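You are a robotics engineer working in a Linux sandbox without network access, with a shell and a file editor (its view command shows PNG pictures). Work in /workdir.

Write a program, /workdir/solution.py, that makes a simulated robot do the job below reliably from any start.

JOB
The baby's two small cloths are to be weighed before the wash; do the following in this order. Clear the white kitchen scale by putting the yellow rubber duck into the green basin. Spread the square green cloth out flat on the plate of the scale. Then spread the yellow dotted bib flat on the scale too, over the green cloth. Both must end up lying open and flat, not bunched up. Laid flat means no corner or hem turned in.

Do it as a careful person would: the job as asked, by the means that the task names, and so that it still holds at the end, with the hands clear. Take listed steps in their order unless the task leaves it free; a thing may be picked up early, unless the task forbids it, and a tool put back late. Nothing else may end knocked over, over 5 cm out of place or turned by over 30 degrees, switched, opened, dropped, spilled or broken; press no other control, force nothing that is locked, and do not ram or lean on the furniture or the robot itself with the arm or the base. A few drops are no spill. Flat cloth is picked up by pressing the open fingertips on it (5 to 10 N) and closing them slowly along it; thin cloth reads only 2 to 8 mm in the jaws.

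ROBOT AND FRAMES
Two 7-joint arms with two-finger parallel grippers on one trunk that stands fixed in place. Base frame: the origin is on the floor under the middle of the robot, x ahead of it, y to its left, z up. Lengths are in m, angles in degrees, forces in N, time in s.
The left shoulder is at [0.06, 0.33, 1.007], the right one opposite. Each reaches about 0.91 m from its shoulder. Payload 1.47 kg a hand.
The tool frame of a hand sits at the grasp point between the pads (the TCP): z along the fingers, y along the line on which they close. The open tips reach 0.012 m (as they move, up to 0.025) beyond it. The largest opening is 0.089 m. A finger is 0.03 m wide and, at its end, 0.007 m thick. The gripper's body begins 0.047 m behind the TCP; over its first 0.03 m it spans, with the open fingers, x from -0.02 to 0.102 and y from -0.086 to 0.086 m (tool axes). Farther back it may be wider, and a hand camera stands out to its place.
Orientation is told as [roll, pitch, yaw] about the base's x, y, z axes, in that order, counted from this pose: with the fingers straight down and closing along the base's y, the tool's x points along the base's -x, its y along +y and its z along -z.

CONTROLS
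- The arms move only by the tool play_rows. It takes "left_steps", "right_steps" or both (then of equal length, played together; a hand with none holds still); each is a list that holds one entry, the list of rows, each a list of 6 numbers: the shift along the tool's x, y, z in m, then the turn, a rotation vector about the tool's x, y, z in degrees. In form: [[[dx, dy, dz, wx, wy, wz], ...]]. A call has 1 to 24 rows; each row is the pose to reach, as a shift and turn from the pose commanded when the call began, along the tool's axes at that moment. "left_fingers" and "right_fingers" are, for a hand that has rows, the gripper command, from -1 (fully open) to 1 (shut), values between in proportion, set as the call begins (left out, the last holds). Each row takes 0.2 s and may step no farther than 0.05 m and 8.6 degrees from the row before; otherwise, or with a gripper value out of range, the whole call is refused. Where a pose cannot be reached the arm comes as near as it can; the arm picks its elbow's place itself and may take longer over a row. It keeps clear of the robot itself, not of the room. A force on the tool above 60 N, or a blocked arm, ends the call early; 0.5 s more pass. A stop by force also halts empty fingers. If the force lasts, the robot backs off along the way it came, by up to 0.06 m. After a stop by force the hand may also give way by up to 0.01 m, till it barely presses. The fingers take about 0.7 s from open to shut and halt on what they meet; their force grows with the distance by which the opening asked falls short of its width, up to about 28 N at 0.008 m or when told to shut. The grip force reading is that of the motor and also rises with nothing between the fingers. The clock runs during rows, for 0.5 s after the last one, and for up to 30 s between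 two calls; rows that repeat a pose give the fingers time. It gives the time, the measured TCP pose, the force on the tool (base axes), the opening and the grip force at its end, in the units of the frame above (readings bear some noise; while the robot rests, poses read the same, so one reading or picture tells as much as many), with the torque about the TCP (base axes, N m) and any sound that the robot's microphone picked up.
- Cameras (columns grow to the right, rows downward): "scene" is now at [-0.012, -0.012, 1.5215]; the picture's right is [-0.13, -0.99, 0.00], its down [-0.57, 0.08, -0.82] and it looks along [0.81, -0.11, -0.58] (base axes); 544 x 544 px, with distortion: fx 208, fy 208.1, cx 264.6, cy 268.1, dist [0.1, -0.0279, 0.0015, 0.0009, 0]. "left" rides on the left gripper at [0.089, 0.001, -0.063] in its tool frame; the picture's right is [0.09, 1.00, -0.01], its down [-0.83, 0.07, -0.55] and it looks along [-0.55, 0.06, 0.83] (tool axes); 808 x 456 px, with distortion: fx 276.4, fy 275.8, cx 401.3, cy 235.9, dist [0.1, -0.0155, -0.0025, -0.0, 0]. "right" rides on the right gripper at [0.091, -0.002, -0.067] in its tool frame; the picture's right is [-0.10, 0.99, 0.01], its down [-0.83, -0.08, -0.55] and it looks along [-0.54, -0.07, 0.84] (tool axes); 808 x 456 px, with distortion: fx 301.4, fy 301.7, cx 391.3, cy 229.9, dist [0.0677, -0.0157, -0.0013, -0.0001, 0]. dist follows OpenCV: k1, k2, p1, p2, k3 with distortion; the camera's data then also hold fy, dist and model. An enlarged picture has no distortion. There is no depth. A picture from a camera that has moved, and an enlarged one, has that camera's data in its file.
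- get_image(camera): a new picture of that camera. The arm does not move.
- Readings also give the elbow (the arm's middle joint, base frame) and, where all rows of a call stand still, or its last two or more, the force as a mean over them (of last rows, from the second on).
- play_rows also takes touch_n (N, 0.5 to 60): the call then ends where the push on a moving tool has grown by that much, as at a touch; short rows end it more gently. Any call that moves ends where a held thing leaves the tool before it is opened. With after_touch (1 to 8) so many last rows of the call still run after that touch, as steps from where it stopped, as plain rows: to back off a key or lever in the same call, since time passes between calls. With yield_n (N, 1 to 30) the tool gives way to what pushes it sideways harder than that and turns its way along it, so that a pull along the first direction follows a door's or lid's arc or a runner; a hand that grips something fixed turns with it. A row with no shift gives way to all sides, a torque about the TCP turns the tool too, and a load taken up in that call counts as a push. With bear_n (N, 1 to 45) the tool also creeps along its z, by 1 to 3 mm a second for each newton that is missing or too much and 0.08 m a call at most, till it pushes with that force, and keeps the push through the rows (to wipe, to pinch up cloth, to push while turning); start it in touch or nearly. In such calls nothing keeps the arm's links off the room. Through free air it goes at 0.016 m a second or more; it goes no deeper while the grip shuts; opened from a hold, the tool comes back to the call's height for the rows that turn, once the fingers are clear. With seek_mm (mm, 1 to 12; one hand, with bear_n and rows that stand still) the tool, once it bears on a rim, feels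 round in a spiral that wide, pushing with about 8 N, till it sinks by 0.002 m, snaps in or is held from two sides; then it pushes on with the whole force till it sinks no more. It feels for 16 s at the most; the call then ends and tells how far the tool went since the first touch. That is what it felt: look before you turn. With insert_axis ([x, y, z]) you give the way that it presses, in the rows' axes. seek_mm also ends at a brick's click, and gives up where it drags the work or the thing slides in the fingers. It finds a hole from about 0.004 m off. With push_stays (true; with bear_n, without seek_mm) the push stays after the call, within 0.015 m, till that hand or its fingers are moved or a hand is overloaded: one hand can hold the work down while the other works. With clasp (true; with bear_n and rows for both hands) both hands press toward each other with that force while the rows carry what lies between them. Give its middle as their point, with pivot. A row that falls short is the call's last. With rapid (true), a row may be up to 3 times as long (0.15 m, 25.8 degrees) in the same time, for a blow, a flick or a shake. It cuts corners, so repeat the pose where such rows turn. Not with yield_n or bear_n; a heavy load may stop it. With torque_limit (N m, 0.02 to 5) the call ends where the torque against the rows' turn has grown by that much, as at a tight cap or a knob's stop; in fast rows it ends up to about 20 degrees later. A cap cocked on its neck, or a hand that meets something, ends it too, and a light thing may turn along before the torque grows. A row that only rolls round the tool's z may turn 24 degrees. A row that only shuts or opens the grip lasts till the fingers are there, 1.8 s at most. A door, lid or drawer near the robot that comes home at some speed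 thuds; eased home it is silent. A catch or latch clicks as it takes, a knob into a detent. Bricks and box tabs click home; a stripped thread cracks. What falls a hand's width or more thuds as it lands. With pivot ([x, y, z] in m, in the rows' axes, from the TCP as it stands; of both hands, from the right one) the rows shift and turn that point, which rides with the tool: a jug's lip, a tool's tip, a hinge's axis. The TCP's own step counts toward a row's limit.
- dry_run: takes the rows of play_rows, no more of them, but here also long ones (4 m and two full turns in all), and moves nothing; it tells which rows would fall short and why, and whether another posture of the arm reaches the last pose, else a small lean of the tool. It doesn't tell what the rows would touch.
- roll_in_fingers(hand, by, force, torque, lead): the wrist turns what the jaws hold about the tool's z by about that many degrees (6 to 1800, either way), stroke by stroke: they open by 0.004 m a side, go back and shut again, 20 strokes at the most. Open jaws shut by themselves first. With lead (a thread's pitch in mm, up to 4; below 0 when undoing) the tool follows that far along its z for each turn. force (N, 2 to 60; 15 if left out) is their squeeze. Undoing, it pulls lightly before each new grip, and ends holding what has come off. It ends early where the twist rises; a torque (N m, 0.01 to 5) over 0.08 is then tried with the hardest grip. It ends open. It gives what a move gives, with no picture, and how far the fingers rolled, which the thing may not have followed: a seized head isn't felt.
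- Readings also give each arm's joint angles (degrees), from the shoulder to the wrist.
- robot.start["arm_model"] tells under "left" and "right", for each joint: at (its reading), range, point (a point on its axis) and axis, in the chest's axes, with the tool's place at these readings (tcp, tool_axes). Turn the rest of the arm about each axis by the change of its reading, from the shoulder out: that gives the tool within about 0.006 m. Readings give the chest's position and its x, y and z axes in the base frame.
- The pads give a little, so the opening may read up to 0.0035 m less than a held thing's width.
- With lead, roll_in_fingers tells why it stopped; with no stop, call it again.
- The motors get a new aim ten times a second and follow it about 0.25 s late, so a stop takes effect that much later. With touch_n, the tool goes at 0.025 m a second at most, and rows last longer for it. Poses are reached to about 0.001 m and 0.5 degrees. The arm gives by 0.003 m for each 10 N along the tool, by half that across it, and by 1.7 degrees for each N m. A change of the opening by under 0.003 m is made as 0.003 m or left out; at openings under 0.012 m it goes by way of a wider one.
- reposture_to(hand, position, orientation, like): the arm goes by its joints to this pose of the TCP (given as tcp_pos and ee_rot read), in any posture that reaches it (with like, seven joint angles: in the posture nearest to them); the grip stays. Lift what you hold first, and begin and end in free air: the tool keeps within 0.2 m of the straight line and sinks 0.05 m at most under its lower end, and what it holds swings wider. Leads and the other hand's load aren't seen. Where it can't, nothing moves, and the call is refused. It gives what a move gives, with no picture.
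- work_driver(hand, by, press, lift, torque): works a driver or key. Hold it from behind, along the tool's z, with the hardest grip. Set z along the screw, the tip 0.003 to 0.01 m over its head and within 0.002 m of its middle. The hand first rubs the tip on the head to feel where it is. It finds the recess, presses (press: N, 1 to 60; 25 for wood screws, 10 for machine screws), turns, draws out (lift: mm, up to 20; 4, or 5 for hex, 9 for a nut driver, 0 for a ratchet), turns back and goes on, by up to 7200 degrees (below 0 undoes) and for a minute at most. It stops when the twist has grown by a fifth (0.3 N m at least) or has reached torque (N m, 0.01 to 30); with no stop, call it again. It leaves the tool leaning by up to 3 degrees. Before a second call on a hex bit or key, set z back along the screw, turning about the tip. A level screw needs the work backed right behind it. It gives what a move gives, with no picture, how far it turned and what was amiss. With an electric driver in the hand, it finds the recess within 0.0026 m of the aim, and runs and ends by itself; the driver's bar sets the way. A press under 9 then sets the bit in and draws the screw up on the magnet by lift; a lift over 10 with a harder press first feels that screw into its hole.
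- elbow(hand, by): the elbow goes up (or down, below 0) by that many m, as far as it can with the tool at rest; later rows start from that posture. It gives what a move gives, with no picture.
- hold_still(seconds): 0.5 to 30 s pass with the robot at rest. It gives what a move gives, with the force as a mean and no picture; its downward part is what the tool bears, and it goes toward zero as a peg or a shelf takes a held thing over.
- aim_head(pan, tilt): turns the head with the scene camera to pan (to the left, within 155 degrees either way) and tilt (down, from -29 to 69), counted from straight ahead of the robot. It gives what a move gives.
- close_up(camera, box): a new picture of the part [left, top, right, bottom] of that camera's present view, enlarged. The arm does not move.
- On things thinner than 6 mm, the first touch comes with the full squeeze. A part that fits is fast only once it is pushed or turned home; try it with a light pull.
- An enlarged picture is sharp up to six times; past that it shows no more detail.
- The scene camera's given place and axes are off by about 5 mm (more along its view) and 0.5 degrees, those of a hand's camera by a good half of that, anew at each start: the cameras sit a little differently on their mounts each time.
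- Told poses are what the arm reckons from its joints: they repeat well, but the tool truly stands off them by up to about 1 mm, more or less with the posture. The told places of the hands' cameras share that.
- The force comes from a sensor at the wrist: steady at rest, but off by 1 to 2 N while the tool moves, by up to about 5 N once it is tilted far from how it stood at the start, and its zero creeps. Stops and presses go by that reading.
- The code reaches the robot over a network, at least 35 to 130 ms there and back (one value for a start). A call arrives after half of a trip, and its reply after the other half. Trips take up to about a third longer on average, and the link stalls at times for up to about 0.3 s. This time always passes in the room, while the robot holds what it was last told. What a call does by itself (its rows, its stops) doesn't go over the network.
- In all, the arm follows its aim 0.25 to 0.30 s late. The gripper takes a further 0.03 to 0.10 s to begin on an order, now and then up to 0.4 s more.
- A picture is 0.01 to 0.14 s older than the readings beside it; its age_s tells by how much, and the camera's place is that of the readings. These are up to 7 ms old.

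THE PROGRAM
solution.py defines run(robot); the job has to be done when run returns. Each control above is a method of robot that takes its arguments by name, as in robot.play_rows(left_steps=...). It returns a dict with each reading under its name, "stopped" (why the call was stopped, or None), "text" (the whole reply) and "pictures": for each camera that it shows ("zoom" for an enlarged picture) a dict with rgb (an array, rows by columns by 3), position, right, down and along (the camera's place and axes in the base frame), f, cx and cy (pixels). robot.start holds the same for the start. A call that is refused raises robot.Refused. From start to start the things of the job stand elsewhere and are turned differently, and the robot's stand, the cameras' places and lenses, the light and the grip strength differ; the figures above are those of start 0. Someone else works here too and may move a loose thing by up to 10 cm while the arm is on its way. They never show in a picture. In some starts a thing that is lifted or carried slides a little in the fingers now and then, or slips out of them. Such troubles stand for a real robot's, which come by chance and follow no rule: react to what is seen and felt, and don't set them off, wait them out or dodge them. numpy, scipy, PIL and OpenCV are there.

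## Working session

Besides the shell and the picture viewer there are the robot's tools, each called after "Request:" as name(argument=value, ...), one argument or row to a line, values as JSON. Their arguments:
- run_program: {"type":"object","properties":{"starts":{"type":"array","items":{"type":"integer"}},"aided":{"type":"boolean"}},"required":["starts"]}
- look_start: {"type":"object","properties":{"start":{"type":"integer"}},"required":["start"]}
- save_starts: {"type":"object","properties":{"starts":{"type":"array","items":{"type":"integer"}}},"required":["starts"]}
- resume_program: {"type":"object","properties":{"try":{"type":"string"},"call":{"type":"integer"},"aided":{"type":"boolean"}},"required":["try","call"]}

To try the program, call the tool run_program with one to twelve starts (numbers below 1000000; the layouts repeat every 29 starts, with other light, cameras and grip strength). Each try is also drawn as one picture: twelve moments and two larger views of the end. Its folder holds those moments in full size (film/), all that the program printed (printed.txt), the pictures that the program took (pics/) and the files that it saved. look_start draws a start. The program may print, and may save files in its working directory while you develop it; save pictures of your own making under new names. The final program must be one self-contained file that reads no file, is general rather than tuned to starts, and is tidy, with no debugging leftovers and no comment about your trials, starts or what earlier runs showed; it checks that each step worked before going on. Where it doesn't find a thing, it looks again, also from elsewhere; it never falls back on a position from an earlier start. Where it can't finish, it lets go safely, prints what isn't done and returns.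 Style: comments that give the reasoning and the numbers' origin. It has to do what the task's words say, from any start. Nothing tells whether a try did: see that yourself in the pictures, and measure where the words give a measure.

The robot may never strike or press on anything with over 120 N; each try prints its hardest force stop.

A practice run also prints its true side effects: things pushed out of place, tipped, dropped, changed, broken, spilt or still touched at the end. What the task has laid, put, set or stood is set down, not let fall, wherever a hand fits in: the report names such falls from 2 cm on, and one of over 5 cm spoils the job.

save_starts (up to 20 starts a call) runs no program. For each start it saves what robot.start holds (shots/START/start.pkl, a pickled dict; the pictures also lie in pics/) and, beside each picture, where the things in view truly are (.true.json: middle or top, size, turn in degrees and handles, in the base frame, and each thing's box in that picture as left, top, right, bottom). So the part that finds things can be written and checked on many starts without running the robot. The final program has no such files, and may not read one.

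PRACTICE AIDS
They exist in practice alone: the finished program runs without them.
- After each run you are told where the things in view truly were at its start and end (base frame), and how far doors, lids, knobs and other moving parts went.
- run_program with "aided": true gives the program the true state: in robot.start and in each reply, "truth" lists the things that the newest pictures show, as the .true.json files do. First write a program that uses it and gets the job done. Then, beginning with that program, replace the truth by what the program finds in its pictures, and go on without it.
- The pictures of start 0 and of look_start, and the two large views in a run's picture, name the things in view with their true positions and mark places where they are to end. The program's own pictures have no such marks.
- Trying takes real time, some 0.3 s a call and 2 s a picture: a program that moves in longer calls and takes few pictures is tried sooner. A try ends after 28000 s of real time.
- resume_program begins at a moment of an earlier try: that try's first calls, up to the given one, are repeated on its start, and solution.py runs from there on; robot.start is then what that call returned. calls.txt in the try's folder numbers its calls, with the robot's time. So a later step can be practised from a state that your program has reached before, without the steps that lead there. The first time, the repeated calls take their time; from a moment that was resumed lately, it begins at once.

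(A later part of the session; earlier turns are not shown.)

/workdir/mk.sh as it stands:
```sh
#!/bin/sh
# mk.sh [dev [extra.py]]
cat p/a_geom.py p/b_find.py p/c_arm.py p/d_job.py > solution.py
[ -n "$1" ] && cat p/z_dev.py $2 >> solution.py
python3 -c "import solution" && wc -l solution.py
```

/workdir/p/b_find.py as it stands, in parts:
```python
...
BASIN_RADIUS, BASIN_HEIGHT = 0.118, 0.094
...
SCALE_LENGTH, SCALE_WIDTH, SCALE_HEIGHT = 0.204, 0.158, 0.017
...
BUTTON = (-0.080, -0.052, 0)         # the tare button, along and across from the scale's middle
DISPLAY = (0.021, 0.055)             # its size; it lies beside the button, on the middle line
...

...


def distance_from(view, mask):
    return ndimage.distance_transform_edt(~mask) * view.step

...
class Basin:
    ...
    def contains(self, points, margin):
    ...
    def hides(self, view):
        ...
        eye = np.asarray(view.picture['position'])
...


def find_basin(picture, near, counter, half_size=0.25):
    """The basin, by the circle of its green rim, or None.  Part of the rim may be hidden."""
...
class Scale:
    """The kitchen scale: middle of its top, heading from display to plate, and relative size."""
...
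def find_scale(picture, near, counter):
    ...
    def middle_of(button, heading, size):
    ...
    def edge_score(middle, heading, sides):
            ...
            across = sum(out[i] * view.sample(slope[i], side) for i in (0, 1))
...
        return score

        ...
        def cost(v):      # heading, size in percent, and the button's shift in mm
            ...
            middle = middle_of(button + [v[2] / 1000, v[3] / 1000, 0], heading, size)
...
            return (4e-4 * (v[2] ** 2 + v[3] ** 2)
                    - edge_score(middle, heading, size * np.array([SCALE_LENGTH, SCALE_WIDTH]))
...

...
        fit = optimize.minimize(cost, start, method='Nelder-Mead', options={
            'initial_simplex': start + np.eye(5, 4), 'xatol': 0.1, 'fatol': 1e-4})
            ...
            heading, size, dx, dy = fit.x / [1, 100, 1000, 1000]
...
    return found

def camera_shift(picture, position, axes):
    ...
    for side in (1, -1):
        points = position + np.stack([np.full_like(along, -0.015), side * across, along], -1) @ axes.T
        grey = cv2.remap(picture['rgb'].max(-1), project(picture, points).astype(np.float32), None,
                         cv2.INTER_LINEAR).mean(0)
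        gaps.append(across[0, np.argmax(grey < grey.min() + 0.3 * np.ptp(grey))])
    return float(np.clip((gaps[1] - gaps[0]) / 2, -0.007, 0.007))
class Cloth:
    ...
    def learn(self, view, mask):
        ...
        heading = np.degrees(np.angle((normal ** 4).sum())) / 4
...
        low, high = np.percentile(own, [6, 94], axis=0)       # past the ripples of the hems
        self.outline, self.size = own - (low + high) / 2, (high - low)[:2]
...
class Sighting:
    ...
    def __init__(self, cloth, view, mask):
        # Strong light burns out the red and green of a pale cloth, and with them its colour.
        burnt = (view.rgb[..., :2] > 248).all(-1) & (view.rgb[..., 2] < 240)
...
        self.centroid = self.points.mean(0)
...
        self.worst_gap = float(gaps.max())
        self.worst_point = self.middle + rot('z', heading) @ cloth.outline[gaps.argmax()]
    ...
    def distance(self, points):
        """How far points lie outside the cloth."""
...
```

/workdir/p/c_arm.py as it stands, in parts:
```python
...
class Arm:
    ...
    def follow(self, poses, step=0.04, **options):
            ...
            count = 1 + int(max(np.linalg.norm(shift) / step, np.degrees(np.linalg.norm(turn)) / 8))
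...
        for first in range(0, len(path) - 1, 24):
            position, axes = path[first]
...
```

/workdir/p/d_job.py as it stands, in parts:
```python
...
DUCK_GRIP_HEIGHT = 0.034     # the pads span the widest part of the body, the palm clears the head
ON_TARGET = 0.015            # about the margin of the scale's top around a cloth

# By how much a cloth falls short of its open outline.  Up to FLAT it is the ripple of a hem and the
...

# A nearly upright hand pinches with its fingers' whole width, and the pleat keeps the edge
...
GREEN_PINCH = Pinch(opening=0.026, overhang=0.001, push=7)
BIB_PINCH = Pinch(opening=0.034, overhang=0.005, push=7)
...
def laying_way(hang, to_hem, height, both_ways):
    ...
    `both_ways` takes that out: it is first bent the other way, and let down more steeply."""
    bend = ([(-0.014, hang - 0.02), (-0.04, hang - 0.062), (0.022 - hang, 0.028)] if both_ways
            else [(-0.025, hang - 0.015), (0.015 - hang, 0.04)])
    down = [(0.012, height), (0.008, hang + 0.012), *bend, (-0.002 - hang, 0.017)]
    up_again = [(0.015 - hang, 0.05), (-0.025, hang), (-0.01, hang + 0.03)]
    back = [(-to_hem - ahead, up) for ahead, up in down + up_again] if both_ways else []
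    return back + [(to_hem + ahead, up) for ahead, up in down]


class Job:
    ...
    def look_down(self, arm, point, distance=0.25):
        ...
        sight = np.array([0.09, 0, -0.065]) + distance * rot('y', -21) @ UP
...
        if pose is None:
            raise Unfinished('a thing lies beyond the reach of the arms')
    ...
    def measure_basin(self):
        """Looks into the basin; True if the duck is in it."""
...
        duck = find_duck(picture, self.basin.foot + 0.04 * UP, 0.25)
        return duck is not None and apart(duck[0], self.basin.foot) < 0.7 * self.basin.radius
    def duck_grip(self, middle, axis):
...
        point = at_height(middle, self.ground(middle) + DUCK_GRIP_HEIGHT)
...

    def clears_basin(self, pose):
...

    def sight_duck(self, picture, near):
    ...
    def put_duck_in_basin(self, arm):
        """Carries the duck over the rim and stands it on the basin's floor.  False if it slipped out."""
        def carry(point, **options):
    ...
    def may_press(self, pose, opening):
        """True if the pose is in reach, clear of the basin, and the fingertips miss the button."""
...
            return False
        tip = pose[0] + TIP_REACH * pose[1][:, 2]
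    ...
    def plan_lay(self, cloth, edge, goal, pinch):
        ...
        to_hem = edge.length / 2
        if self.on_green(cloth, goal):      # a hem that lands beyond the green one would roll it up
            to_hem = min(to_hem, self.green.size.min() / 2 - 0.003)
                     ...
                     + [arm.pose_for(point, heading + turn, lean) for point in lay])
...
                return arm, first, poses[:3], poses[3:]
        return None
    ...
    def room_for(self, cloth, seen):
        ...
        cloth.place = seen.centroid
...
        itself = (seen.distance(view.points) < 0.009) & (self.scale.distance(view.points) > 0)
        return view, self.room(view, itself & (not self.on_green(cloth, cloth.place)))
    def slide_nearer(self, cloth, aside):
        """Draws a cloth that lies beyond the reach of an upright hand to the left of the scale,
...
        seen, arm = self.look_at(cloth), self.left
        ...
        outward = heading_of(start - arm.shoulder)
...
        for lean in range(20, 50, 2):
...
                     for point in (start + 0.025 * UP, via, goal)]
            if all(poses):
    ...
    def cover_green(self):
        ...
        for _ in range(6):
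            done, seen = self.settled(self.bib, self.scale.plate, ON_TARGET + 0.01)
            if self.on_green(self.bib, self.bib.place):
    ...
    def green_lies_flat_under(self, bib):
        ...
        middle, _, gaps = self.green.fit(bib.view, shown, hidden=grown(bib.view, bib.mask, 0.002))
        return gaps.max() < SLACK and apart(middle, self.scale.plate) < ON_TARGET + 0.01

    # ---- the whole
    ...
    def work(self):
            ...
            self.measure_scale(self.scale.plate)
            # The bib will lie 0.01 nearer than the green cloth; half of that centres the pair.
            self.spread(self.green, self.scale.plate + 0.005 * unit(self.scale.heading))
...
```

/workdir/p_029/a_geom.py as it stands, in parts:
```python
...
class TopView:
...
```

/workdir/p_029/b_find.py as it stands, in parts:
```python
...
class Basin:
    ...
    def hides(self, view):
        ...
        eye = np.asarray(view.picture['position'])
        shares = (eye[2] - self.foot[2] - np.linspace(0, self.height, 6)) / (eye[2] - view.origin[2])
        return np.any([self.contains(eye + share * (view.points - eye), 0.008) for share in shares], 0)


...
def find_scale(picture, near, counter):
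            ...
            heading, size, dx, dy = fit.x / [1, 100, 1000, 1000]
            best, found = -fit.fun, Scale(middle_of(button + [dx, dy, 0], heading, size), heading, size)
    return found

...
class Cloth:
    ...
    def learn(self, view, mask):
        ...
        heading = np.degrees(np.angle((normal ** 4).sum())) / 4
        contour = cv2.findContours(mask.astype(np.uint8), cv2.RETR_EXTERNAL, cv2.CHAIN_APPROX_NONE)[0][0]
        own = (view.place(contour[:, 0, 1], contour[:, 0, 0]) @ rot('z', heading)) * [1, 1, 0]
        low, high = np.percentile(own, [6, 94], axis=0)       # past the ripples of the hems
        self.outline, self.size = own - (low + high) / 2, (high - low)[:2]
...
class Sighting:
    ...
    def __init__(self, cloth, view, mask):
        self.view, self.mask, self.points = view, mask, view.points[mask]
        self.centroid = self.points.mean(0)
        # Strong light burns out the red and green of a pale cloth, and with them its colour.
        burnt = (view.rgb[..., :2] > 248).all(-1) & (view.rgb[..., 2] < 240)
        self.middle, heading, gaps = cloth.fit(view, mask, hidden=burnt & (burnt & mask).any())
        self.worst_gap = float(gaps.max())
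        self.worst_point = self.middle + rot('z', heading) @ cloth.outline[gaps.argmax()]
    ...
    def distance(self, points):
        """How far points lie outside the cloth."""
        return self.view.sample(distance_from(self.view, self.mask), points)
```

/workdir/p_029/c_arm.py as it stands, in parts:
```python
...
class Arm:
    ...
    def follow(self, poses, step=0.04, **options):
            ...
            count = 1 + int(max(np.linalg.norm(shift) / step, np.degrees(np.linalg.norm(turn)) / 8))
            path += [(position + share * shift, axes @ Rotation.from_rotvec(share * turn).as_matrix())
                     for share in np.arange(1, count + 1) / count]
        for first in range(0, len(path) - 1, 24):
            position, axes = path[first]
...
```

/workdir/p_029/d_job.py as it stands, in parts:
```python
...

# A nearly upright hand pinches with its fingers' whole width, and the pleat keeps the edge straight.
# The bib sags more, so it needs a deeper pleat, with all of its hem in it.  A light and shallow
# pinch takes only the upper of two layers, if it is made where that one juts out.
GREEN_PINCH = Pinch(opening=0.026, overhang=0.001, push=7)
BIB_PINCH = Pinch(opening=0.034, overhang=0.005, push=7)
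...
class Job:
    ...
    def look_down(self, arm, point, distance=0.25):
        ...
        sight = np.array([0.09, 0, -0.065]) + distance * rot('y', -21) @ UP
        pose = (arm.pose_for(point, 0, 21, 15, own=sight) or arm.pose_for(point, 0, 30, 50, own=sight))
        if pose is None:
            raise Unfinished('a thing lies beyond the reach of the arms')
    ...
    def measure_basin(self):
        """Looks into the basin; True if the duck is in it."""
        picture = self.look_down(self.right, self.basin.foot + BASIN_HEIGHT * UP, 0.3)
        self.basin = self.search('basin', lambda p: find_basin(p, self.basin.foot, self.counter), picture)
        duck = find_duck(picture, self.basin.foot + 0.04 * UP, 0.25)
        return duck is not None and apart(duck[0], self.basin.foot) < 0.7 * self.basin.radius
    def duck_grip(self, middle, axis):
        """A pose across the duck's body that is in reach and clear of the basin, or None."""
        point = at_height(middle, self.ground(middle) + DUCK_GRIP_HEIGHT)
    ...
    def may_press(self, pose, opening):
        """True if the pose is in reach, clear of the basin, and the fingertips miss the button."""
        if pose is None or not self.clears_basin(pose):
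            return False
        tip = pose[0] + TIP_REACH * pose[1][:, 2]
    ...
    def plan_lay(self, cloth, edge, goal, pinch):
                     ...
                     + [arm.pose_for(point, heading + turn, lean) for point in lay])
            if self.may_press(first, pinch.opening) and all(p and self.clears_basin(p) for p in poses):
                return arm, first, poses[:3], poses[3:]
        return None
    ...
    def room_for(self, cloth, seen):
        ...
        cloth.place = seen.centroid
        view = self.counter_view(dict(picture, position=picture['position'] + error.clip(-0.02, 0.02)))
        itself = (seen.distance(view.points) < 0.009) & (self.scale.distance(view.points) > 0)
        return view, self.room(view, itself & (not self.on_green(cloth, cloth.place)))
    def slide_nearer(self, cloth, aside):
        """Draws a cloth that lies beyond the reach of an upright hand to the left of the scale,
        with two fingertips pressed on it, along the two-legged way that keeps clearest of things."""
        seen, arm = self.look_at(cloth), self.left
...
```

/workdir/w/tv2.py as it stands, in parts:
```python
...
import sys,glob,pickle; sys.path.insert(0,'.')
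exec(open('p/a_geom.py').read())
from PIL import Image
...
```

View /workdir/w/o.png

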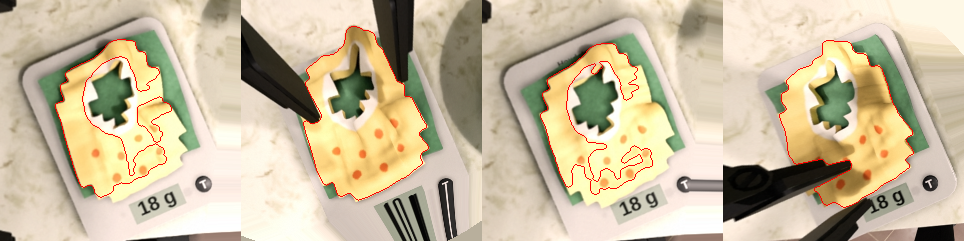

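```bash
cd /workdir && rm -rf p_029 && cp -r p p_029 && cat > w/ed.py <<'E'
def sub(f, a, b):
    s = open(f).read(); assert s.count(a) == 1, (f, a, s.count(a)); open(f, 'w').write(s.replace(a, b))
B, C, D = 'p/b_find.py', 'p/c_arm.py', 'p/d_job.py'
sub(B, '''        self.view, self.mask, self.points = view, mask, view.points[mask]
        self.centroid = self.points.mean(0)
        # Strong light burns out the red and green of a pale cloth, and with them its colour.
        burnt = (view.rgb[..., :2] > 248).all(-1) & (view.rgb[..., 2] < 240)
        self.middle, heading, gaps = cloth.fit(view, mask, hidden=burnt & (burnt & mask).any())
''', '''        # Strong light burns out the red and green of a pale cloth, and with them its colour.
        burnt = (view.rgb[..., :2] > 248).all(-1) & (view.rgb[..., 2] < 240)
        burnt &= (burnt & mask).any()
        self.view, self.mask = view, ndimage.binary_fill_holes(mask | (burnt & hull_of(mask)))
        self.points = view.points[self.mask]
        self.centroid = self.points.mean(0)
        self.middle, heading, gaps = cloth.fit(view, mask, hidden=burnt)
''')
sub(B, "return self.view.sample(distance_from(self.view, self.mask), points)",
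       "return self.view.sample(distance_from(self.view, hull_of(self.mask)), points)")
sub(B, '''def distance_from(view, mask):''', '''def hull_of(mask):
    corners = cv2.convexHull(cv2.findNonZero(mask.astype(np.uint8)))
    return cv2.fillConvexPoly(np.zeros(mask.shape, np.uint8), corners, 1) > 0


def distance_from(view, mask):''')
sub(B, '''        shares = (eye[2] - self.foot[2] - np.linspace(0, self.height, 6)) / (eye[2] - view.origin[2])
        return np.any([self.contains(eye + share * (view.points - eye), 0.008) for share in shares], 0)
''', '''        rays = (view.points - eye) / (view.origin[2] - eye[2])
        levels = self.foot[2] + np.linspace(0, self.height, 6)
        return np.any([self.contains(eye + (z - eye[2]) * rays, 0.008) for z in levels], axis=0)
''')
sub(B, '''            score += np.sqrt(abs(np.clip(across, -0.06, 0.06).mean())) / 4     # faint ones count too
''', '''            score += np.sqrt(abs(np.clip(across, -0.06, 0.06).mean())) / 4    # faint ones count too
''')
sub(B, '''            return (4e-4 * (v[2] ** 2 + v[3] ** 2)
                    - edge_score(middle, heading, size * np.array([SCALE_LENGTH, SCALE_WIDTH]))
                    - edge_score(middle + size * BUTTON[0] * unit(heading), heading, size * np.array(DISPLAY)))

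        start = min(((h, s, 0, 0) for h in range(-45, 56) for s in np.arange(91, 110, 1.5)), key=cost)
''', '''            display = middle + size * BUTTON[0] * unit(heading)
            return (4e-4 * (v[2] ** 2 + v[3] ** 2)
                    - edge_score(middle, heading, size * np.array([SCALE_LENGTH, SCALE_WIDTH]))
                    - edge_score(display, heading, size * np.array(DISPLAY)))

        start = min(itertools.product(range(-45, 56), np.arange(91, 110, 1.5), [0], [0]), key=cost)
''')
sub(B, '''            best, found = -fit.fun, Scale(middle_of(button + [dx, dy, 0], heading, size), heading, size)
''', '''            middle = middle_of(button + [dx, dy, 0], heading, size)
            best, found = -fit.fun, Scale(middle, heading, size)
''')
sub(B, '''        contour = cv2.findContours(mask.astype(np.uint8), cv2.RETR_EXTERNAL, cv2.CHAIN_APPROX_NONE)[0][0]
        own = (view.place(contour[:, 0, 1], contour[:, 0, 0]) @ rot('z', heading)) * [1, 1, 0]
''', '''        contours, _ = cv2.findContours(np.uint8(mask), cv2.RETR_EXTERNAL, cv2.CHAIN_APPROX_NONE)
        columns, rows = contours[0][:, 0].T
        own = (view.place(rows, columns) @ rot('z', heading)) * [1, 1, 0]
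''')
sub(C, '''            path += [(position + share * shift, axes @ Rotation.from_rotvec(share * turn).as_matrix())
                     for share in np.arange(1, count + 1) / count]
''', '''            path += [(position + part * shift, axes @ Rotation.from_rotvec(part * turn).as_matrix())
                     for part in np.arange(1, count + 1) / count]
''')
sub(D, '''# A nearly upright hand pinches with its fingers' whole width, and the pleat keeps the edge straight.
# The bib sags more, so it needs a deeper pleat, with all of its hem in it.  A light and shallow
# pinch takes only the upper of two layers, if it is made where that one juts out.
''', '''# A nearly upright hand pinches with its fingers' whole width, and the pleat keeps the edge
# straight.  The bib sags more, so it needs a deeper pleat, with all of its hem in it.  A light and
# shallow pinch takes only the upper of two layers, if it is made where that one juts out.
''')
sub(D, '''        pose = (arm.pose_for(point, 0, 21, 15, own=sight) or arm.pose_for(point, 0, 30, 50, own=sight))
''', '''        pose = arm.pose_for(point, 0, 21, 15, sight) or arm.pose_for(point, 0, 30, 50, sight)
''')
sub(D, '''        picture = self.look_down(self.right, self.basin.foot + BASIN_HEIGHT * UP, 0.3)
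        self.basin = self.search('basin', lambda p: find_basin(p, self.basin.foot, self.counter), picture)
''', '''        near = self.basin.foot
        picture = self.look_down(self.right, near + BASIN_HEIGHT * UP, 0.3)
        self.basin = self.search('basin', lambda p: find_basin(p, near, self.counter), picture)
''')
sub(D, '''"""A pose across the duck's body that is in reach and clear of the basin, or None."""''',
       '''"""An arm, and its pose across the duck's body that is in reach and clear of the basin."""''')
sub(D, '''            if self.may_press(first, pinch.opening) and all(p and self.clears_basin(p) for p in poses):
''', '''            if self.may_press(first, pinch.opening) and all(map(self.clears_basin, poses)):
''')
sub(D, '''    def clears_basin(self, pose):
        return not self.basin.contains(pose[0] + HAND_SKIN @ pose[1].T, 0.004).any()
''', '''    def clears_basin(self, pose):
        """True if there is such a pose and the hand stays off the basin in it."""
        return bool(pose) and not self.basin.contains(pose[0] + HAND_SKIN @ pose[1].T, 0.004).any()
''')
sub(D, "        if pose is None or not self.clears_basin(pose):\n", "        if not self.clears_basin(pose):\n")
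sub(D, '''        view = self.counter_view(dict(picture, position=picture['position'] + error.clip(-0.02, 0.02)))
''', '''        eye = picture['position'] + error.clip(-0.02, 0.02)
        view = self.counter_view(dict(picture, position=eye))
''')
sub(D, '''        with two fingertips pressed on it, along the two-legged way that keeps clearest of things."""''',
       '''        with two fingertips pressed on it, by the two-legged way that keeps clearest of things."""''')
sub(D, '''        for lean in range(20, 50, 2):
            poses = [arm.pose_for(point - 0.03 * unit(outward), outward + 90, lean, 0, own=(-0.013, 0, 0.021))
''', '''        heel = (-0.013, 0, 0.021)       # the edge of the fingertips that touches then
        for lean in range(20, 50, 2):
            poses = [arm.pose_for(point - 0.03 * unit(outward), outward + 90, lean, 0, heel)
''')
E
python3 w/ed.py && awk 'length>100{print FILENAME": "FNR": "length}' p/[a-d]_*.py; ./mk.sh && python3 -m pyflakes solution.py 2>&1 | head
```

```text
p/b_find.py: 199: 102
p/d_job.py: 233: 105
1085 solution.py
python3.13: No module named pyflakes
```

```bash
cd /workdir && cat > w/ed.py <<'E'
def sub(f, a, b):
    s = open(f).read(); assert s.count(a) == 1, (f, a, s.count(a)); open(f, 'w').write(s.replace(a, b))
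B, C, D = 'p/b_find.py', 'p/c_arm.py', 'p/d_job.py'
sub(B, '''        points = position + np.stack([np.full_like(along, -0.015), side * across, along], -1) @ axes.T
        grey = cv2.remap(picture['rgb'].max(-1), project(picture, points).astype(np.float32), None,
                         cv2.INTER_LINEAR).mean(0)
''', '''        own = np.stack([np.full_like(along, -0.015), side * across, along], -1)
        pixels = project(picture, position + own @ axes.T).astype(np.float32)
        grey = cv2.remap(picture['rgb'].max(-1), pixels, None, cv2.INTER_LINEAR).mean(0)
''')
sub(D, '''        """Carries the duck over the rim and stands it on the basin's floor.  False if it slipped out."""''',
       '''        """Carries the duck over the rim and stands it in the basin.  False if it slipped out."""''')
E
python3 w/ed.py; awk 'length>100{print FILENAME": "FNR": "length}' p/[a-d]_*.py; ./mk.sh
python3 - <<'E'
import ast,re
s=open('/workdir/solution.py').read(); t=ast.parse(s)
names=[n.name for n in ast.walk(t) if isinstance(n,(ast.FunctionDef,ast.ClassDef))]+[x.id for n in t.body if isinstance(n,ast.Assign) for x in ast.walk(n.targets[0]) if isinstance(x,ast.Name)]
print([n for n in set(names) if len(re.findall(r'\b'+n+r'\b',s))<2])
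attrs={n.attr for n in ast.walk(t) if isinstance(n,ast.Attribute) and isinstance(n.ctx,ast.Store)}-{n.attr for n in ast.walk(t) if isinstance(n,ast.Attribute) and isinstance(n.ctx,ast.Load)}
print(attrs)
E
```

```text
1085 solution.py
['DUCK_HEIGHT']
set()
```

Request:
run_program(
  starts=[20,21,22,23],
)

```text
start 20: the program ran to its end; ended at 160 s after 74 calls; force stops 0; side effects: none; picture: runs/030_start20/film.png
truly, at the start (base frame, m): rubber duck middle [0.585, 0.129, 0.824], turned -76.0 degrees; drip basin middle [0.582, -0.093, 0.818], turned -70.0 degrees; wiping cloth middle [0.776, 0.141, 0.774], its own corners [[0.71, 0.211, 0.774], [0.708, 0.08, 0.774], [0.839, 0.074, 0.776], [0.841, 0.205, 0.774]], 100% lying open; kitchen scale pan top [0.585, 0.129, 0.788], turned -76.0 degrees; baby bib middle [0.77, 0.304, 0.774], its own corners [[0.703, 0.351, 0.774], [0.715, 0.25, 0.774], [0.839, 0.258, 0.773], [0.827, 0.359, 0.773]], 100% lying open; kitchen scale tare button middle [0.501, 0.054, 0.789], slid to -0.0 (shut 0.0, open 0.002); kitchen scale middle [0.568, 0.125, 0.779], turned -76.0 degrees
truly, at the end (base frame, m): rubber duck middle [0.58, -0.086, 0.81], turned -76.0 degrees; drip basin middle [0.582, -0.093, 0.818], turned -70.0 degrees; wiping cloth middle [0.59, 0.125, 0.791], its own corners [[0.511, 0.179, 0.791], [0.536, 0.051, 0.791], [0.663, 0.072, 0.794], [0.64, 0.2, 0.791]], 100% lying open; kitchen scale pan top [0.585, 0.129, 0.788], turned -76.0 degrees; baby bib middle [0.574, 0.117, 0.796], its own corners [[0.507, 0.159, 0.795], [0.524, 0.064, 0.794], [0.643, 0.076, 0.796], [0.625, 0.171, 0.796]], 100% lying open; kitchen scale middle [0.568, 0.125, 0.779], turned -76.0 degrees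; heated roller middle [0.753, 0.422, 0.799], turned -128.0 degrees; teething ring middle [0.725, 0.551, 0.777]
truly, parts that move: kitchen scale tare button slides from 0 (shut) to 2 (open) mm: -0 at the start, -0 to -0 on the way, -0 at the end; roller heater switch turns from 0 (shut) to 18 (open) degrees: -0 at the start, -0 to -0 on the way, -0 at the end; baby clothes washer timer turns from 0 (shut) to 270 (open) degrees: 0 at the start, 0 to 0 on the way, 0 at the end; baby clothes washer lid turns from 0 (shut) to 100 (open) degrees: -0 at the start, -0 to -0 on the way, -0 at the end; top right drawer unit drawer slides from 0 (shut) to 471 (open) mm: 0 at the start, 0 to 0 on the way, 0 at the end; second right drawer unit drawer slides from 0 (shut) to 471 (open) mm: 0 at the start, 0 to 0 on the way, 0 at the end; ultrasonic cleaner start button slides from 0 (shut) to 4 (open) mm: -0 at the start, -0 to -0 on the way, -0 at the end
Done.

start 21: the program ran to its end; ended at 125 s after 64 calls; force stops 0; side effects: none; picture: runs/030_start21/film.png
truly, at the start (base frame, m): rubber duck middle [0.457, 0.144, 0.805], turned -90.0 degrees; drip basin middle [0.499, -0.092, 0.8], turned -87.0 degrees; wiping cloth middle [0.649, 0.179, 0.756], its own corners [[0.58, 0.244, 0.755], [0.586, 0.114, 0.756], [0.715, 0.116, 0.758], [0.71, 0.245, 0.756]], 100% lying open; kitchen scale pan top [0.457, 0.144, 0.77], turned -90.0 degrees; baby bib middle [0.633, 0.339, 0.756], its own corners [[0.565, 0.382, 0.756], [0.583, 0.282, 0.756], [0.704, 0.298, 0.755], [0.686, 0.397, 0.755]], 100% lying open; kitchen scale middle [0.441, 0.144, 0.761], turned -90.0 degrees; kitchen scale tare button middle [0.359, 0.092, 0.771], slid to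 -0.0 (shut 0.0, open 0.002); heated roller middle [0.611, 0.432, 0.781], turned -69.0 degrees
truly, at the end (base frame, m): rubber duck middle [0.5, -0.087, 0.792], turned -91.0 degrees; drip basin middle [0.499, -0.092, 0.8], turned -87.0 degrees; wiping cloth middle [0.464, 0.142, 0.773], its own corners [[0.4, 0.213, 0.772], [0.395, 0.083, 0.772], [0.524, 0.074, 0.775], [0.529, 0.203, 0.772]], 100% lying open; kitchen scale pan top [0.457, 0.144, 0.77], turned -90.0 degrees; baby bib middle [0.453, 0.141, 0.778], its own corners [[0.392, 0.194, 0.777], [0.394, 0.094, 0.777], [0.516, 0.09, 0.778], [0.514, 0.19, 0.778]], 100% lying open; heated roller middle [0.611, 0.432, 0.781], turned -69.0 degrees; teething ring middle [0.575, 0.581, 0.759]; heated roller middle [0.654, 0.514, 0.781], turned -83.0 degrees; kitchen scale middle [0.441, 0.144, 0.761], turned -90.0 degrees; roller heater switch middle [0.73, 0.39, 0.782], turned to -0.0 degrees (shut 0.0, open 18.0); heated roller middle [0.762, 0.461, 0.833], turned -83.0 degrees; kitchen scale tare button middle [0.359, 0.092, 0.771], slid to -0.0 (shut 0.0, open 0.002); heated roller middle [0.754, 0.531, 0.833], turned -83.0 degrees; heated roller middle [0.771, 0.39, 0.833], turned -83.0 degrees; folded glasses middle [0.587, 0.715, 0.772], turned -83.0 degrees
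truly, parts that move: kitchen scale tare button slides from 0 (shut) to 2 (open) mm: -0 at the start, -0 to -0 on the way, -0 at the end; roller heater switch turns from 0 (shut) to 18 (open) degrees: -0 at the start, -0 to -0 on the way, -0 at the end; baby clothes washer timer turns from 0 (shut) to 270 (open) degrees: 0 at the start, 0 to 0 on the way, 0 at the end; baby clothes washer lid turns from 0 (shut) to 100 (open) degrees: -0 at the start, -0 to -0 on the way, -0 at the end; top right drawer unit drawer slides from 0 (shut) to 466 (open) mm: 0 at the start, 0 to 0 on the way, 0 at the end; second right drawer unit drawer slides from 0 (shut) to 466 (open) mm: 0 at the start, 0 to 0 on the way, 0 at the end
Done.

start 22: the program ran to its end; ended at 138 s after 72 calls; force stops 0; side effects: none; picture: runs/030_start22/film.png
truly, at the start (base frame, m): rubber duck middle [0.528, 0.066, 0.837], turned -79.0 degrees; drip basin middle [0.551, -0.152, 0.831], turned -84.0 degrees; wiping cloth middle [0.715, 0.097, 0.786], its own corners [[0.644, 0.163, 0.786], [0.65, 0.03, 0.786], [0.782, 0.032, 0.788], [0.777, 0.164, 0.786]], 100% lying open; kitchen scale pan top [0.528, 0.066, 0.8], turned -79.0 degrees; baby bib middle [0.698, 0.26, 0.786], its own corners [[0.628, 0.304, 0.786], [0.647, 0.203, 0.786], [0.771, 0.218, 0.786], [0.753, 0.32, 0.786]], 100% lying open; kitchen scale tare button middle [0.44, -0.005, 0.801], slid to -0.0 (shut 0.0, open 0.002); kitchen scale middle [0.511, 0.063, 0.792], turned -79.0 degrees
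truly, at the end (base frame, m): rubber duck middle [0.545, -0.145, 0.823], turned -80.0 degrees; drip basin middle [0.551, -0.152, 0.831], turned -84.0 degrees; wiping cloth middle [0.538, 0.062, 0.803], its own corners [[0.462, 0.123, 0.803], [0.479, -0.009, 0.803], [0.61, 0.003, 0.806], [0.594, 0.135, 0.803]], 100% lying open; kitchen scale pan top [0.528, 0.066, 0.8], turned -79.0 degrees; baby bib middle [0.527, 0.056, 0.809], its own corners [[0.459, 0.103, 0.808], [0.473, 0.001, 0.808], [0.597, 0.011, 0.809], [0.583, 0.113, 0.809]], 100% lying open; teething ring middle [0.638, 0.508, 0.789]; heated roller middle [0.671, 0.367, 0.812], turned -90.0 degrees; heated roller middle [0.719, 0.44, 0.812], turned -83.0 degrees; folded glasses middle [0.651, 0.646, 0.803], turned -83.0 degrees
truly, parts that move: kitchen scale tare button slides from 0 (shut) to 2 (open) mm: -0 at the start, -0 to -0 on the way, -0 at the end; roller heater switch turns from 0 (shut) to 18 (open) degrees: -0 at the start, -0 to -0 on the way, -0 at the end; baby clothes washer timer turns from 0 (shut) to 270 (open) degrees: 0 at the start, 0 to 0 on the way, 0 at the end; baby clothes washer lid turns from 0 (shut) to 100 (open) degrees: -0 at the start, -0 to -0 on the way, -0 at the end; top right drawer unit drawer slides from 0 (shut) to 478 (open) mm: 0 at the start, 0 to 0 on the way, 0 at the end; second right drawer unit drawer slides from 0 (shut) to 478 (open) mm: 0 at the start, 0 to 0 on the way, 0 at the end; ultrasonic cleaner start button slides from 0 (shut) to 4 (open) mm: -0 at the start, -0 to -0 on the way, -0 at the end
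Done.

start 23: the program ran to its end; ended at 125 s after 63 calls; force stops 0; side effects: none; picture: runs/030_start23/film.png
truly, at the start (base frame, m): rubber duck middle [0.549, 0.054, 0.806], turned -72.0 degrees; drip basin middle [0.585, -0.194, 0.801], turned -70.0 degrees; wiping cloth middle [0.735, 0.065, 0.758], its own corners [[0.67, 0.131, 0.757], [0.671, 0.004, 0.758], [0.797, 0.001, 0.76], [0.797, 0.127, 0.758]], 100% lying open; kitchen scale pan top [0.549, 0.054, 0.771], turned -72.0 degrees; baby bib middle [0.725, 0.222, 0.757], its own corners [[0.66, 0.266, 0.758], [0.674, 0.169, 0.757], [0.793, 0.179, 0.757], [0.779, 0.277, 0.757]], 100% lying open; kitchen scale tare button middle [0.473, -0.024, 0.772], slid to -0.0 (shut 0.0, open 0.002); kitchen scale middle [0.533, 0.049, 0.763], turned -72.0 degrees
truly, at the end (base frame, m): rubber duck middle [0.585, -0.185, 0.793], turned -73.0 degrees; drip basin middle [0.585, -0.194, 0.801], turned -70.0 degrees; wiping cloth middle [0.529, 0.046, 0.774], its own corners [[0.448, 0.092, 0.774], [0.484, -0.03, 0.774], [0.606, 0.001, 0.776], [0.572, 0.123, 0.774]], 100% lying open; kitchen scale pan top [0.549, 0.054, 0.771], turned -72.0 degrees; baby bib middle [0.543, 0.046, 0.78], its own corners [[0.473, 0.082, 0.779], [0.5, -0.013, 0.782], [0.615, 0.013, 0.776], [0.589, 0.107, 0.776]], 100% lying open; teething ring middle [0.676, 0.461, 0.761]; folded glasses middle [0.693, 0.592, 0.774], turned -85.0 degrees; heated roller middle [0.751, 0.393, 0.782], turned -85.0 degrees; heated roller middle [0.757, 0.329, 0.782], turned -85.0 degrees
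truly, parts that move: kitchen scale tare button slides from 0 (shut) to 2 (open) mm: -0 at the start, -0 to -0 on the way, -0 at the end; roller heater switch turns from 0 (shut) to 18 (open) degrees: -0 at the start, -0 to -0 on the way, -0 at the end; baby clothes washer timer turns from 0 (shut) to 270 (open) degrees: 0 at the start, 0 to 0 on the way, 0 at the end; baby clothes washer lid turns from 0 (shut) to 100 (open) degrees: -0 at the start, -0 to -0 on the way, -0 at the end; top right drawer unit drawer slides from 0 (shut) to 457 (open) mm: 0 at the start, 0 to 0 on the way, 0 at the end; second right drawer unit drawer slides from 0 (shut) to 457 (open) mm: 0 at the start, 0 to 0 on the way, 0 at the end; third right drawer unit drawer slides from 0 (shut) to 457 (open) mm: 0 at the start, 0 to 0 on the way, 0 at the end; ultrasonic cleaner start button slides from 0 (shut) to 4 (open) mm: -0 at the start, -0 to -0 on the way, -0 at the end
Done.
```

```bash
cd /workdir && ls runs/030_start23 runs/030_start23/pics runs/030_start23/film | grep -v json | tr '\n' ' '; python3 - <<'E'
import json,glob
f=sorted(glob.glob('/workdir/shots/0/pics/*scene*.true.json')+glob.glob('/workdir/shots/0/*scene*.true.json'))[0]
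t=json.load(open(f)); t=t.get('things',t) if isinstance(t,dict) else t
for x in t:
    if 'scale' in x['name'] or 'cloth' in x['name']: print(x)
E
tail -32 runs/030_start23/calls.txt | cut -c1-200
```

```text
runs/030_start23: calls.txt film film.png pics printed.txt solution.py  runs/030_start23/film: 00_0s.png 01_9s.png 02_22s.png 03_28s.png 04_39s.png 05_50s.png 06_64s.png 07_77s.png 08_90s.png 09_98s.png 10_117s.png 11_125s.png  runs/030_start23/pics: 000_left.png 000_right.png 000_scene.png 001_left.png 003_left.png 008_scene.png 009_zoom.png 011_left.png 014_left.png 019_right.png 021_right.png 024_right.png 030_right.png 037_right.png 041_left.png 044_left.png 046_left.png 058_left.png 061_left.png 063_left.png 079_left.png {'name': 'wiping cloth', 'centre': [0.848, 0.011, 0.778], 'corners': [[0.917, 0.071, 0.778], [0.786, 0.085, 0.778], [0.777, -0.047, 0.778], [0.907, -0.061, 0.78]], 'top_z': 0.781, 'own_corners': [[0.786, 0.085, 0.778], [0.777, -0.047, 0.778], [0.907, -0.061, 0.78], [0.917, 0.071, 0.778]], 'lies_open': 1.0, 'box': [222, 282, 250, 300]}
{'name': 'kitchen scale pan', 'top': [0.662, 0.027, 0.792], 'size': [0.14, 0.134], 'yaw': -77.0}
{'name': 'kitchen scale tare button', 'centre': [0.576, -0.046, 0.793], 'handles': [[0.576, -0.046, 0.795]], 'moves': 'slides', 'axis': [0.0, 0.0, -1.0], 'now': -0.0, 'shut_open': [0.0, 0.002]}
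32 52.8 s play_rows
33 52.9 s get_image
34 56.9 s play_rows
35 57.0 s get_image
36 60.5 s play_rows
37 60.5 s get_image
38 63.9 s play_rows
39 65.3 s play_rows
40 66.3 s play_rows
41 71.2 s play_rows
42 75.4 s play_rows
43 76.6 s play_rows
44 77.8 s play_rows
45 79.7 s play_rows
46 79.8 s get_image
47 83.0 s play_rows
48 83.1 s get_image
49 86.6 s play_rows
50 86.7 s get_image
51 90.0 s play_rows
52 91.4 s play_rows
53 92.7 s play_rows
54 98.1 s play_rows
55 101.3 s play_rows
56 106.8 s play_rows
57 112.2 s play_rows
58 117.2 s play_rows
59 118.4 s play_rows
60 119.7 s play_rows
61 121.6 s play_rows
62 121.7 s get_image
63 125.0 s play_rows
```

View /workdir/runs/030_start23/film.png

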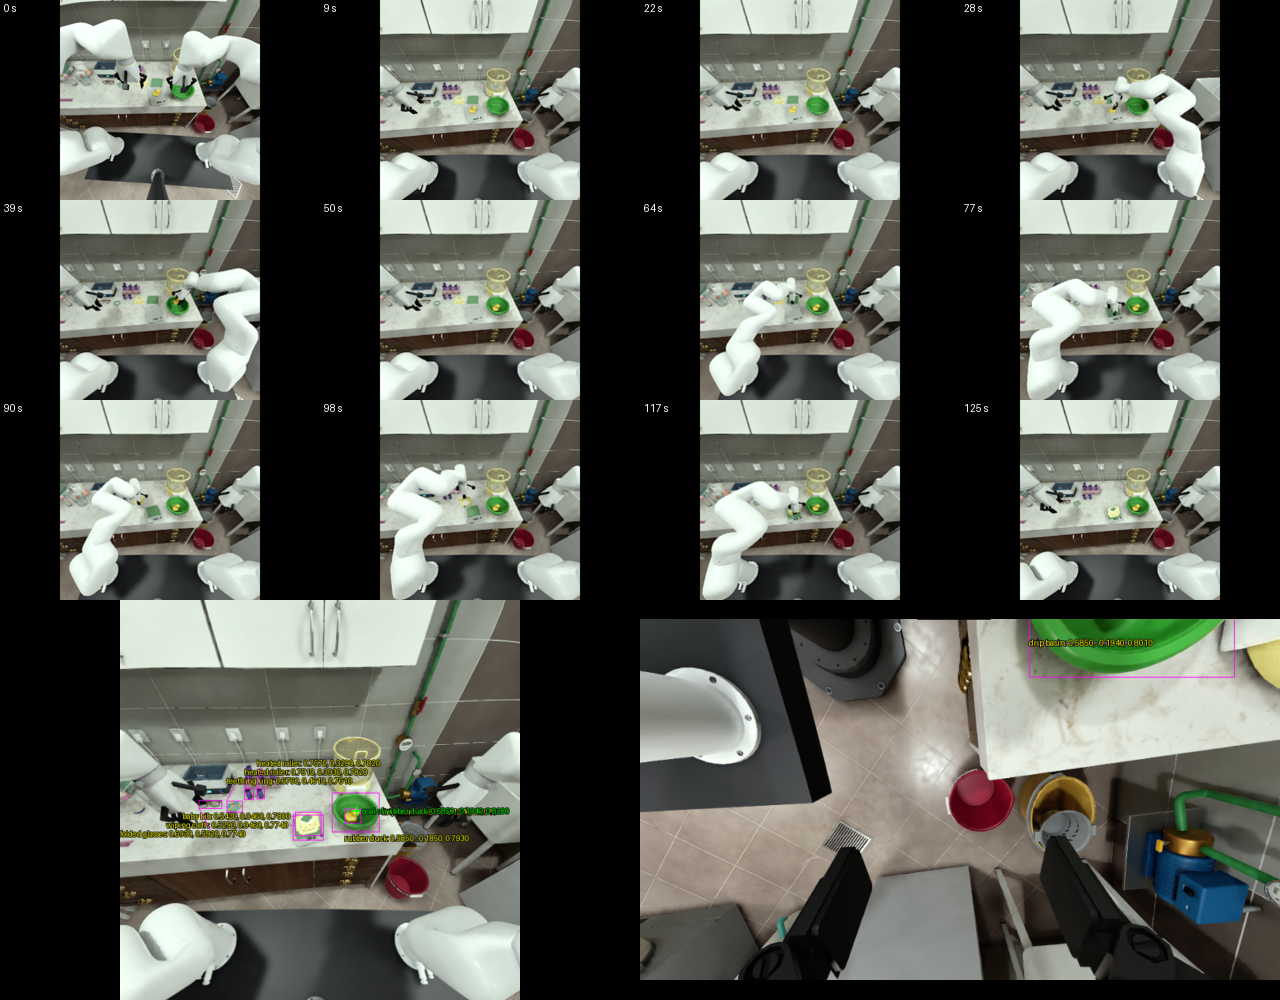

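```bash
cd /workdir && cat > w/uv.py <<'E'
# uv.py cols run:start:x,y,z:pic,pic ... -> top views from an unaided run's pictures (negative pic = from the end)
import sys,glob,json; sys.path.insert(0,'.')
exec(open('p/a_geom.py').read())
from PIL import Image
ims=[]; cols=int(sys.argv[1])
for spec in sys.argv[2:]:
    r,s,xyz,c=spec.split(':'); fs=sorted(glob.glob(f'runs/{r}_start{s}/pics/*_left.png'))
    for k in c.split(','):
        f=fs[int(k)] if k[0]=='-' else f'runs/{r}_start{s}/pics/{int(k):03d}_left.png'
        p=json.load(open(f[:-4]+'.json')); p={a:(np.array(b) if isinstance(b,list) else b) for a,b in p.items()}; p['rgb']=np.array(Image.open(f).convert('RGB')); p.setdefault('f',p.get('fx'))
        v=TopView(p,np.array(eval(xyz))+0.007*UP,0.11,0.001); im=np.ascontiguousarray(v.rgb.clip(0,255).astype(np.uint8)[::-1,::-1])
        cv2.putText(im,f'{s}#{f[-12:-9]}',(3,14),0,0.45,(255,0,0),1); cv2.drawMarker(im,(110,110),(255,0,0),0,8); ims.append(im)
while len(ims)%cols: ims.append(ims[0]*0)
Image.fromarray(np.vstack([np.hstack(ims[i:i+cols]) for i in range(0,len(ims),cols)])).save('w/o.png')
E
python3 w/uv.py 5 030:23:0.549,0.054,0.771:58,79 030:20:0.585,0.129,0.788:-1 030:21:0.457,0.144,0.77:-1 030:22:0.528,0.066,0.8:-1
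```

```text
(no output)
```

View /workdir/w/o.png

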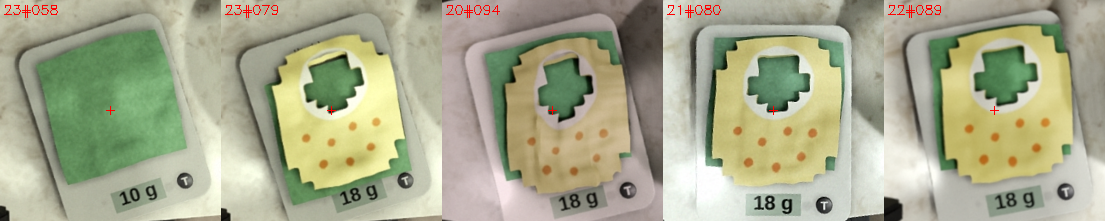

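```bash
cd /workdir && sed -i '/^DUCK_HEIGHT = /d' p/b_find.py && cat > w/x3.py <<'E'

def experiment(robot, log, T):
    f = Arm.follow
    def e(n):
        pan = T['kitchen scale pan']; t = T[n]; c = (np.array(t['own_corners']) - pan['top']) @ rot('z', pan['yaw'] + 90) * 1e3
        return f"{n[:4]} x " + ' '.join('%.0f' % v for v in c[:, 0]) + ' z ' + ' '.join('%.0f' % v for v in c[:, 2]) + ' y %.0f' % c[:, 1].mean()
    def follow(self, poses, step=0.04, **o):
        if step == 0.010 and len(poses) > 8:
            for k, p in enumerate(poses):
                r = f(self, [p], step, **o)
                pan = T['kitchen scale pan']; tip = (self.position + TIP_REACH * self.axes[:, 2] - pan['top']) @ rot('z', pan['yaw'] + 90) * 1e3
                log('WAY', k, 'tip %.0f %.0f' % (tip[0], tip[2]), e('wiping cloth'), e('baby bib'))
            return r
        return f(self, poses, step, **o)
    Arm.follow = follow
    _run(robot)
E
./mk.sh dev w/x3.py
```

```text
1151 solution.py
```

Request:
run_program(
  starts=[23],
  aided=true,
)

```text
start 23: the program ran to its end; ended at 142 s after 74 calls; force stops 0; side effects: none; picture: runs/031_start23/film.png
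truly, at the start (base frame, m): rubber duck middle [0.549, 0.054, 0.806], turned -72.0 degrees; drip basin middle [0.585, -0.194, 0.801], turned -70.0 degrees; wiping cloth middle [0.735, 0.065, 0.758], its own corners [[0.67, 0.131, 0.757], [0.671, 0.004, 0.758], [0.797, 0.001, 0.76], [0.797, 0.127, 0.758]], 100% lying open; kitchen scale pan top [0.549, 0.054, 0.771], turned -72.0 degrees; baby bib middle [0.725, 0.222, 0.757], its own corners [[0.66, 0.266, 0.758], [0.674, 0.169, 0.757], [0.793, 0.179, 0.757], [0.779, 0.277, 0.757]], 100% lying open; kitchen scale tare button middle [0.473, -0.024, 0.772], slid to -0.0 (shut 0.0, open 0.002); kitchen scale middle [0.533, 0.049, 0.763], turned -72.0 degrees
truly, at the end (base frame, m): rubber duck middle [0.585, -0.185, 0.793], turned -73.0 degrees; drip basin middle [0.585, -0.194, 0.801], turned -70.0 degrees; wiping cloth middle [0.552, 0.051, 0.774], its own corners [[0.47, 0.096, 0.774], [0.508, -0.026, 0.774], [0.63, 0.008, 0.776], [0.593, 0.129, 0.774]], 100% lying open; kitchen scale pan top [0.549, 0.054, 0.771], turned -72.0 degrees; baby bib middle [0.543, 0.044, 0.78], its own corners [[0.473, 0.079, 0.779], [0.5, -0.016, 0.778], [0.616, 0.011, 0.779], [0.589, 0.105, 0.779]], 100% lying open; teething ring middle [0.676, 0.461, 0.761]; folded glasses middle [0.693, 0.592, 0.774], turned -85.0 degrees; heated roller middle [0.751, 0.393, 0.782], turned -85.0 degrees; heated roller middle [0.757, 0.329, 0.782], turned -85.0 degrees
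truly, parts that move: kitchen scale tare button slides from 0 (shut) to 2 (open) mm: -0 at the start, -0 to -0 on the way, -0 at the end; roller heater switch turns from 0 (shut) to 18 (open) degrees: -0 at the start, -0 to -0 on the way, -0 at the end; baby clothes washer timer turns from 0 (shut) to 270 (open) degrees: 0 at the start, 0 to 0 on the way, 0 at the end; baby clothes washer lid turns from 0 (shut) to 100 (open) degrees: -0 at the start, -0 to -0 on the way, -0 at the end; top right drawer unit drawer slides from 0 (shut) to 457 (open) mm: 0 at the start, 0 to 0 on the way, 0 at the end; second right drawer unit drawer slides from 0 (shut) to 457 (open) mm: 0 at the start, 0 to 0 on the way, 0 at the end; third right drawer unit drawer slides from 0 (shut) to 457 (open) mm: 0 at the start, 0 to 0 on the way, 0 at the end; ultrasonic cleaner start button slides from 0 (shut) to 4 (open) mm: -0 at the start, -0 to -0 on the way, -0 at the end
Done.
```

```bash
cd /workdir && python3 w/lg.py 031; grep WAY runs/031_start23/log.txt
```

```text
23: dz+1 D G p<l0 w3.7> #46g:g2/1.0/t7/1,-2 B p<l6 w8.2> #73b:g2/1.0/t12/-7,-7 OK |
 56  111.1 WAY 0 tip -68 130 wipi x -62 -63 63 65 z 3 3 5 3 y -2 baby x -80 -85 -71 -64 z 133 141 29 25 y -5
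 57  112.5 WAY 1 tip -45 98 wipi x -62 -63 63 65 z 3 3 5 3 y -2 baby x -56 -61 -48 -46 z 99 108 10 9 y -7
 58  114.2 WAY 2 tip -19 56 wipi x -62 -64 63 65 z 3 4 5 3 y -3 baby x -28 -34 -47 -47 z 56 65 12 10 y -7
 59  116.0 WAY 3 tip 30 35 wipi x -62 -63 63 65 z 3 3 5 3 y -2 baby x 25 15 -46 -47 z 37 48 13 10 y -6
 60  117.2 WAY 4 tip 54 23 wipi x -62 -63 63 65 z 3 3 5 3 y -2 baby x 45 39 -39 -41 z 30 39 13 10 y -5
 61  118.7 WAY 5 tip 36 57 wipi x -62 -63 63 65 z 3 3 5 3 y -2 baby x 26 19 -37 -40 z 61 70 12 9 y -6
 62  121.3 WAY 6 tip -34 116 wipi x -62 -63 63 65 z 3 3 5 3 y -2 baby x -43 -51 -49 -41 z 118 128 20 16 y -5
 63  122.7 WAY 7 tip -49 149 wipi x -62 -63 63 65 z 3 3 5 3 y -2 baby x -58 -67 -51 -43 z 151 160 48 44 y -6
 64  125.9 WAY 8 tip 77 138 wipi x -62 -63 63 65 z 3 3 5 3 y -2 baby x 67 59 71 79 z 141 151 39 34 y -7
 65  126.8 WAY 9 tip 73 131 wipi x -62 -63 63 65 z 3 3 5 3 y -2 baby x 64 57 64 72 z 133 143 32 27 y -6
 66  128.4 WAY 10 tip 50 97 wipi x -62 -63 63 65 z 3 3 5 3 y -2 baby x 39 33 66 67 z 100 109 7 7 y -6
 67  130.2 WAY 11 tip 25 56 wipi x -62 -63 63 65 z 3 3 5 3 y -2 baby x 14 8 67 72 z 61 69 8 7 y -7
 68  132.0 WAY 12 tip -23 35 wipi x -62 -63 63 65 z 3 3 5 3 y -2 baby x -36 -38 67 72 z 36 45 8 7 y -7
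 69  133.2 WAY 13 tip -48 24 wipi x -62 -63 62 65 z 3 3 5 3 y -2 baby x -62 -63 49 54 z 24 33 8 8 y -7
```

```bash
cd /workdir && cat > w/ed.py <<'E'
def sub(f, a, b):
    s = open(f).read(); assert s.count(a) == 1, (f, a, s.count(a)); open(f, 'w').write(s.replace(a, b))
D = 'p/d_job.py'
sub(D, '''    bend = ([(-0.014, hang - 0.02), (-0.04, hang - 0.062), (0.022 - hang, 0.028)] if both_ways
            else [(-0.025, hang - 0.015), (0.015 - hang, 0.04)])
    down = [(0.012, height), (0.008, hang + 0.012), *bend, (-0.002 - hang, 0.017)]
    up_again = [(0.015 - hang, 0.05), (-0.025, hang), (-0.01, hang + 0.03)]
    back = [(-to_hem - ahead, up) for ahead, up in down + up_again] if both_ways else []
    return back + [(to_hem + ahead, up) for ahead, up in down]
''', '''    land = [(0.012, height), (0.008, hang + 0.012)]
    gentle = [(-0.025, hang - 0.015), (0.015 - hang, 0.04)]
    steep = [(-0.014, hang - 0.02), (-0.04, hang - 0.062), (0.022 - hang, 0.028)]
    taut = [(-0.002 - hang, 0.017)]
    if not both_ways:
        return [(to_hem + ahead, up) for ahead, up in land + gentle + taut]
    up_again = [(0.015 - hang, 0.05), (-0.025, hang), (-0.01, hang + 0.03)]
    # The steep way pushes the hem ahead; drawing it all the way back would drag what lies under it.
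    just_taut = [(0.003 - hang, 0.017)]
    return ([(-to_hem - ahead, up) for ahead, up in land + steep + taut + up_again]
            + [(to_hem + ahead, up) for ahead, up in land + steep + just_taut])
''')
sub(D, "      # a hem that lands beyond the green one would roll it up", "      # a hem that lands far past the green one would catch it")
sub(D, "# The bib will lie 0.01 nearer than the green cloth; half of that centres the pair.",
       "# The bib will jut out toward the robot, so the green cloth goes a little the other way.")
sub(D, "apart(middle, self.scale.plate) < ON_TARGET + 0.01\n", "apart(middle, self.scale.plate) < OFF_DISPLAY\n")
sub(D, "self.settled(self.bib, self.scale.plate, ON_TARGET + 0.01)", "self.settled(self.bib, self.scale.plate, BIB_ON_TARGET)")
sub(D, '''ON_TARGET = 0.015            # about the margin of the scale's top around a cloth
''', '''
# How far from the plate's middle a cloth may lie: the margin of the scale's top beside the green
# cloth, the one between it and the display, and the one beside the narrower bib.
ON_TARGET, OFF_DISPLAY, BIB_ON_TARGET = 0.015, 0.02, 0.023
''')
E
python3 w/ed.py; awk 'length>100{print FILENAME": "FNR": "length}' p/[a-d]_*.py; ./mk.sh dev
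```

```text
1143 solution.py
```

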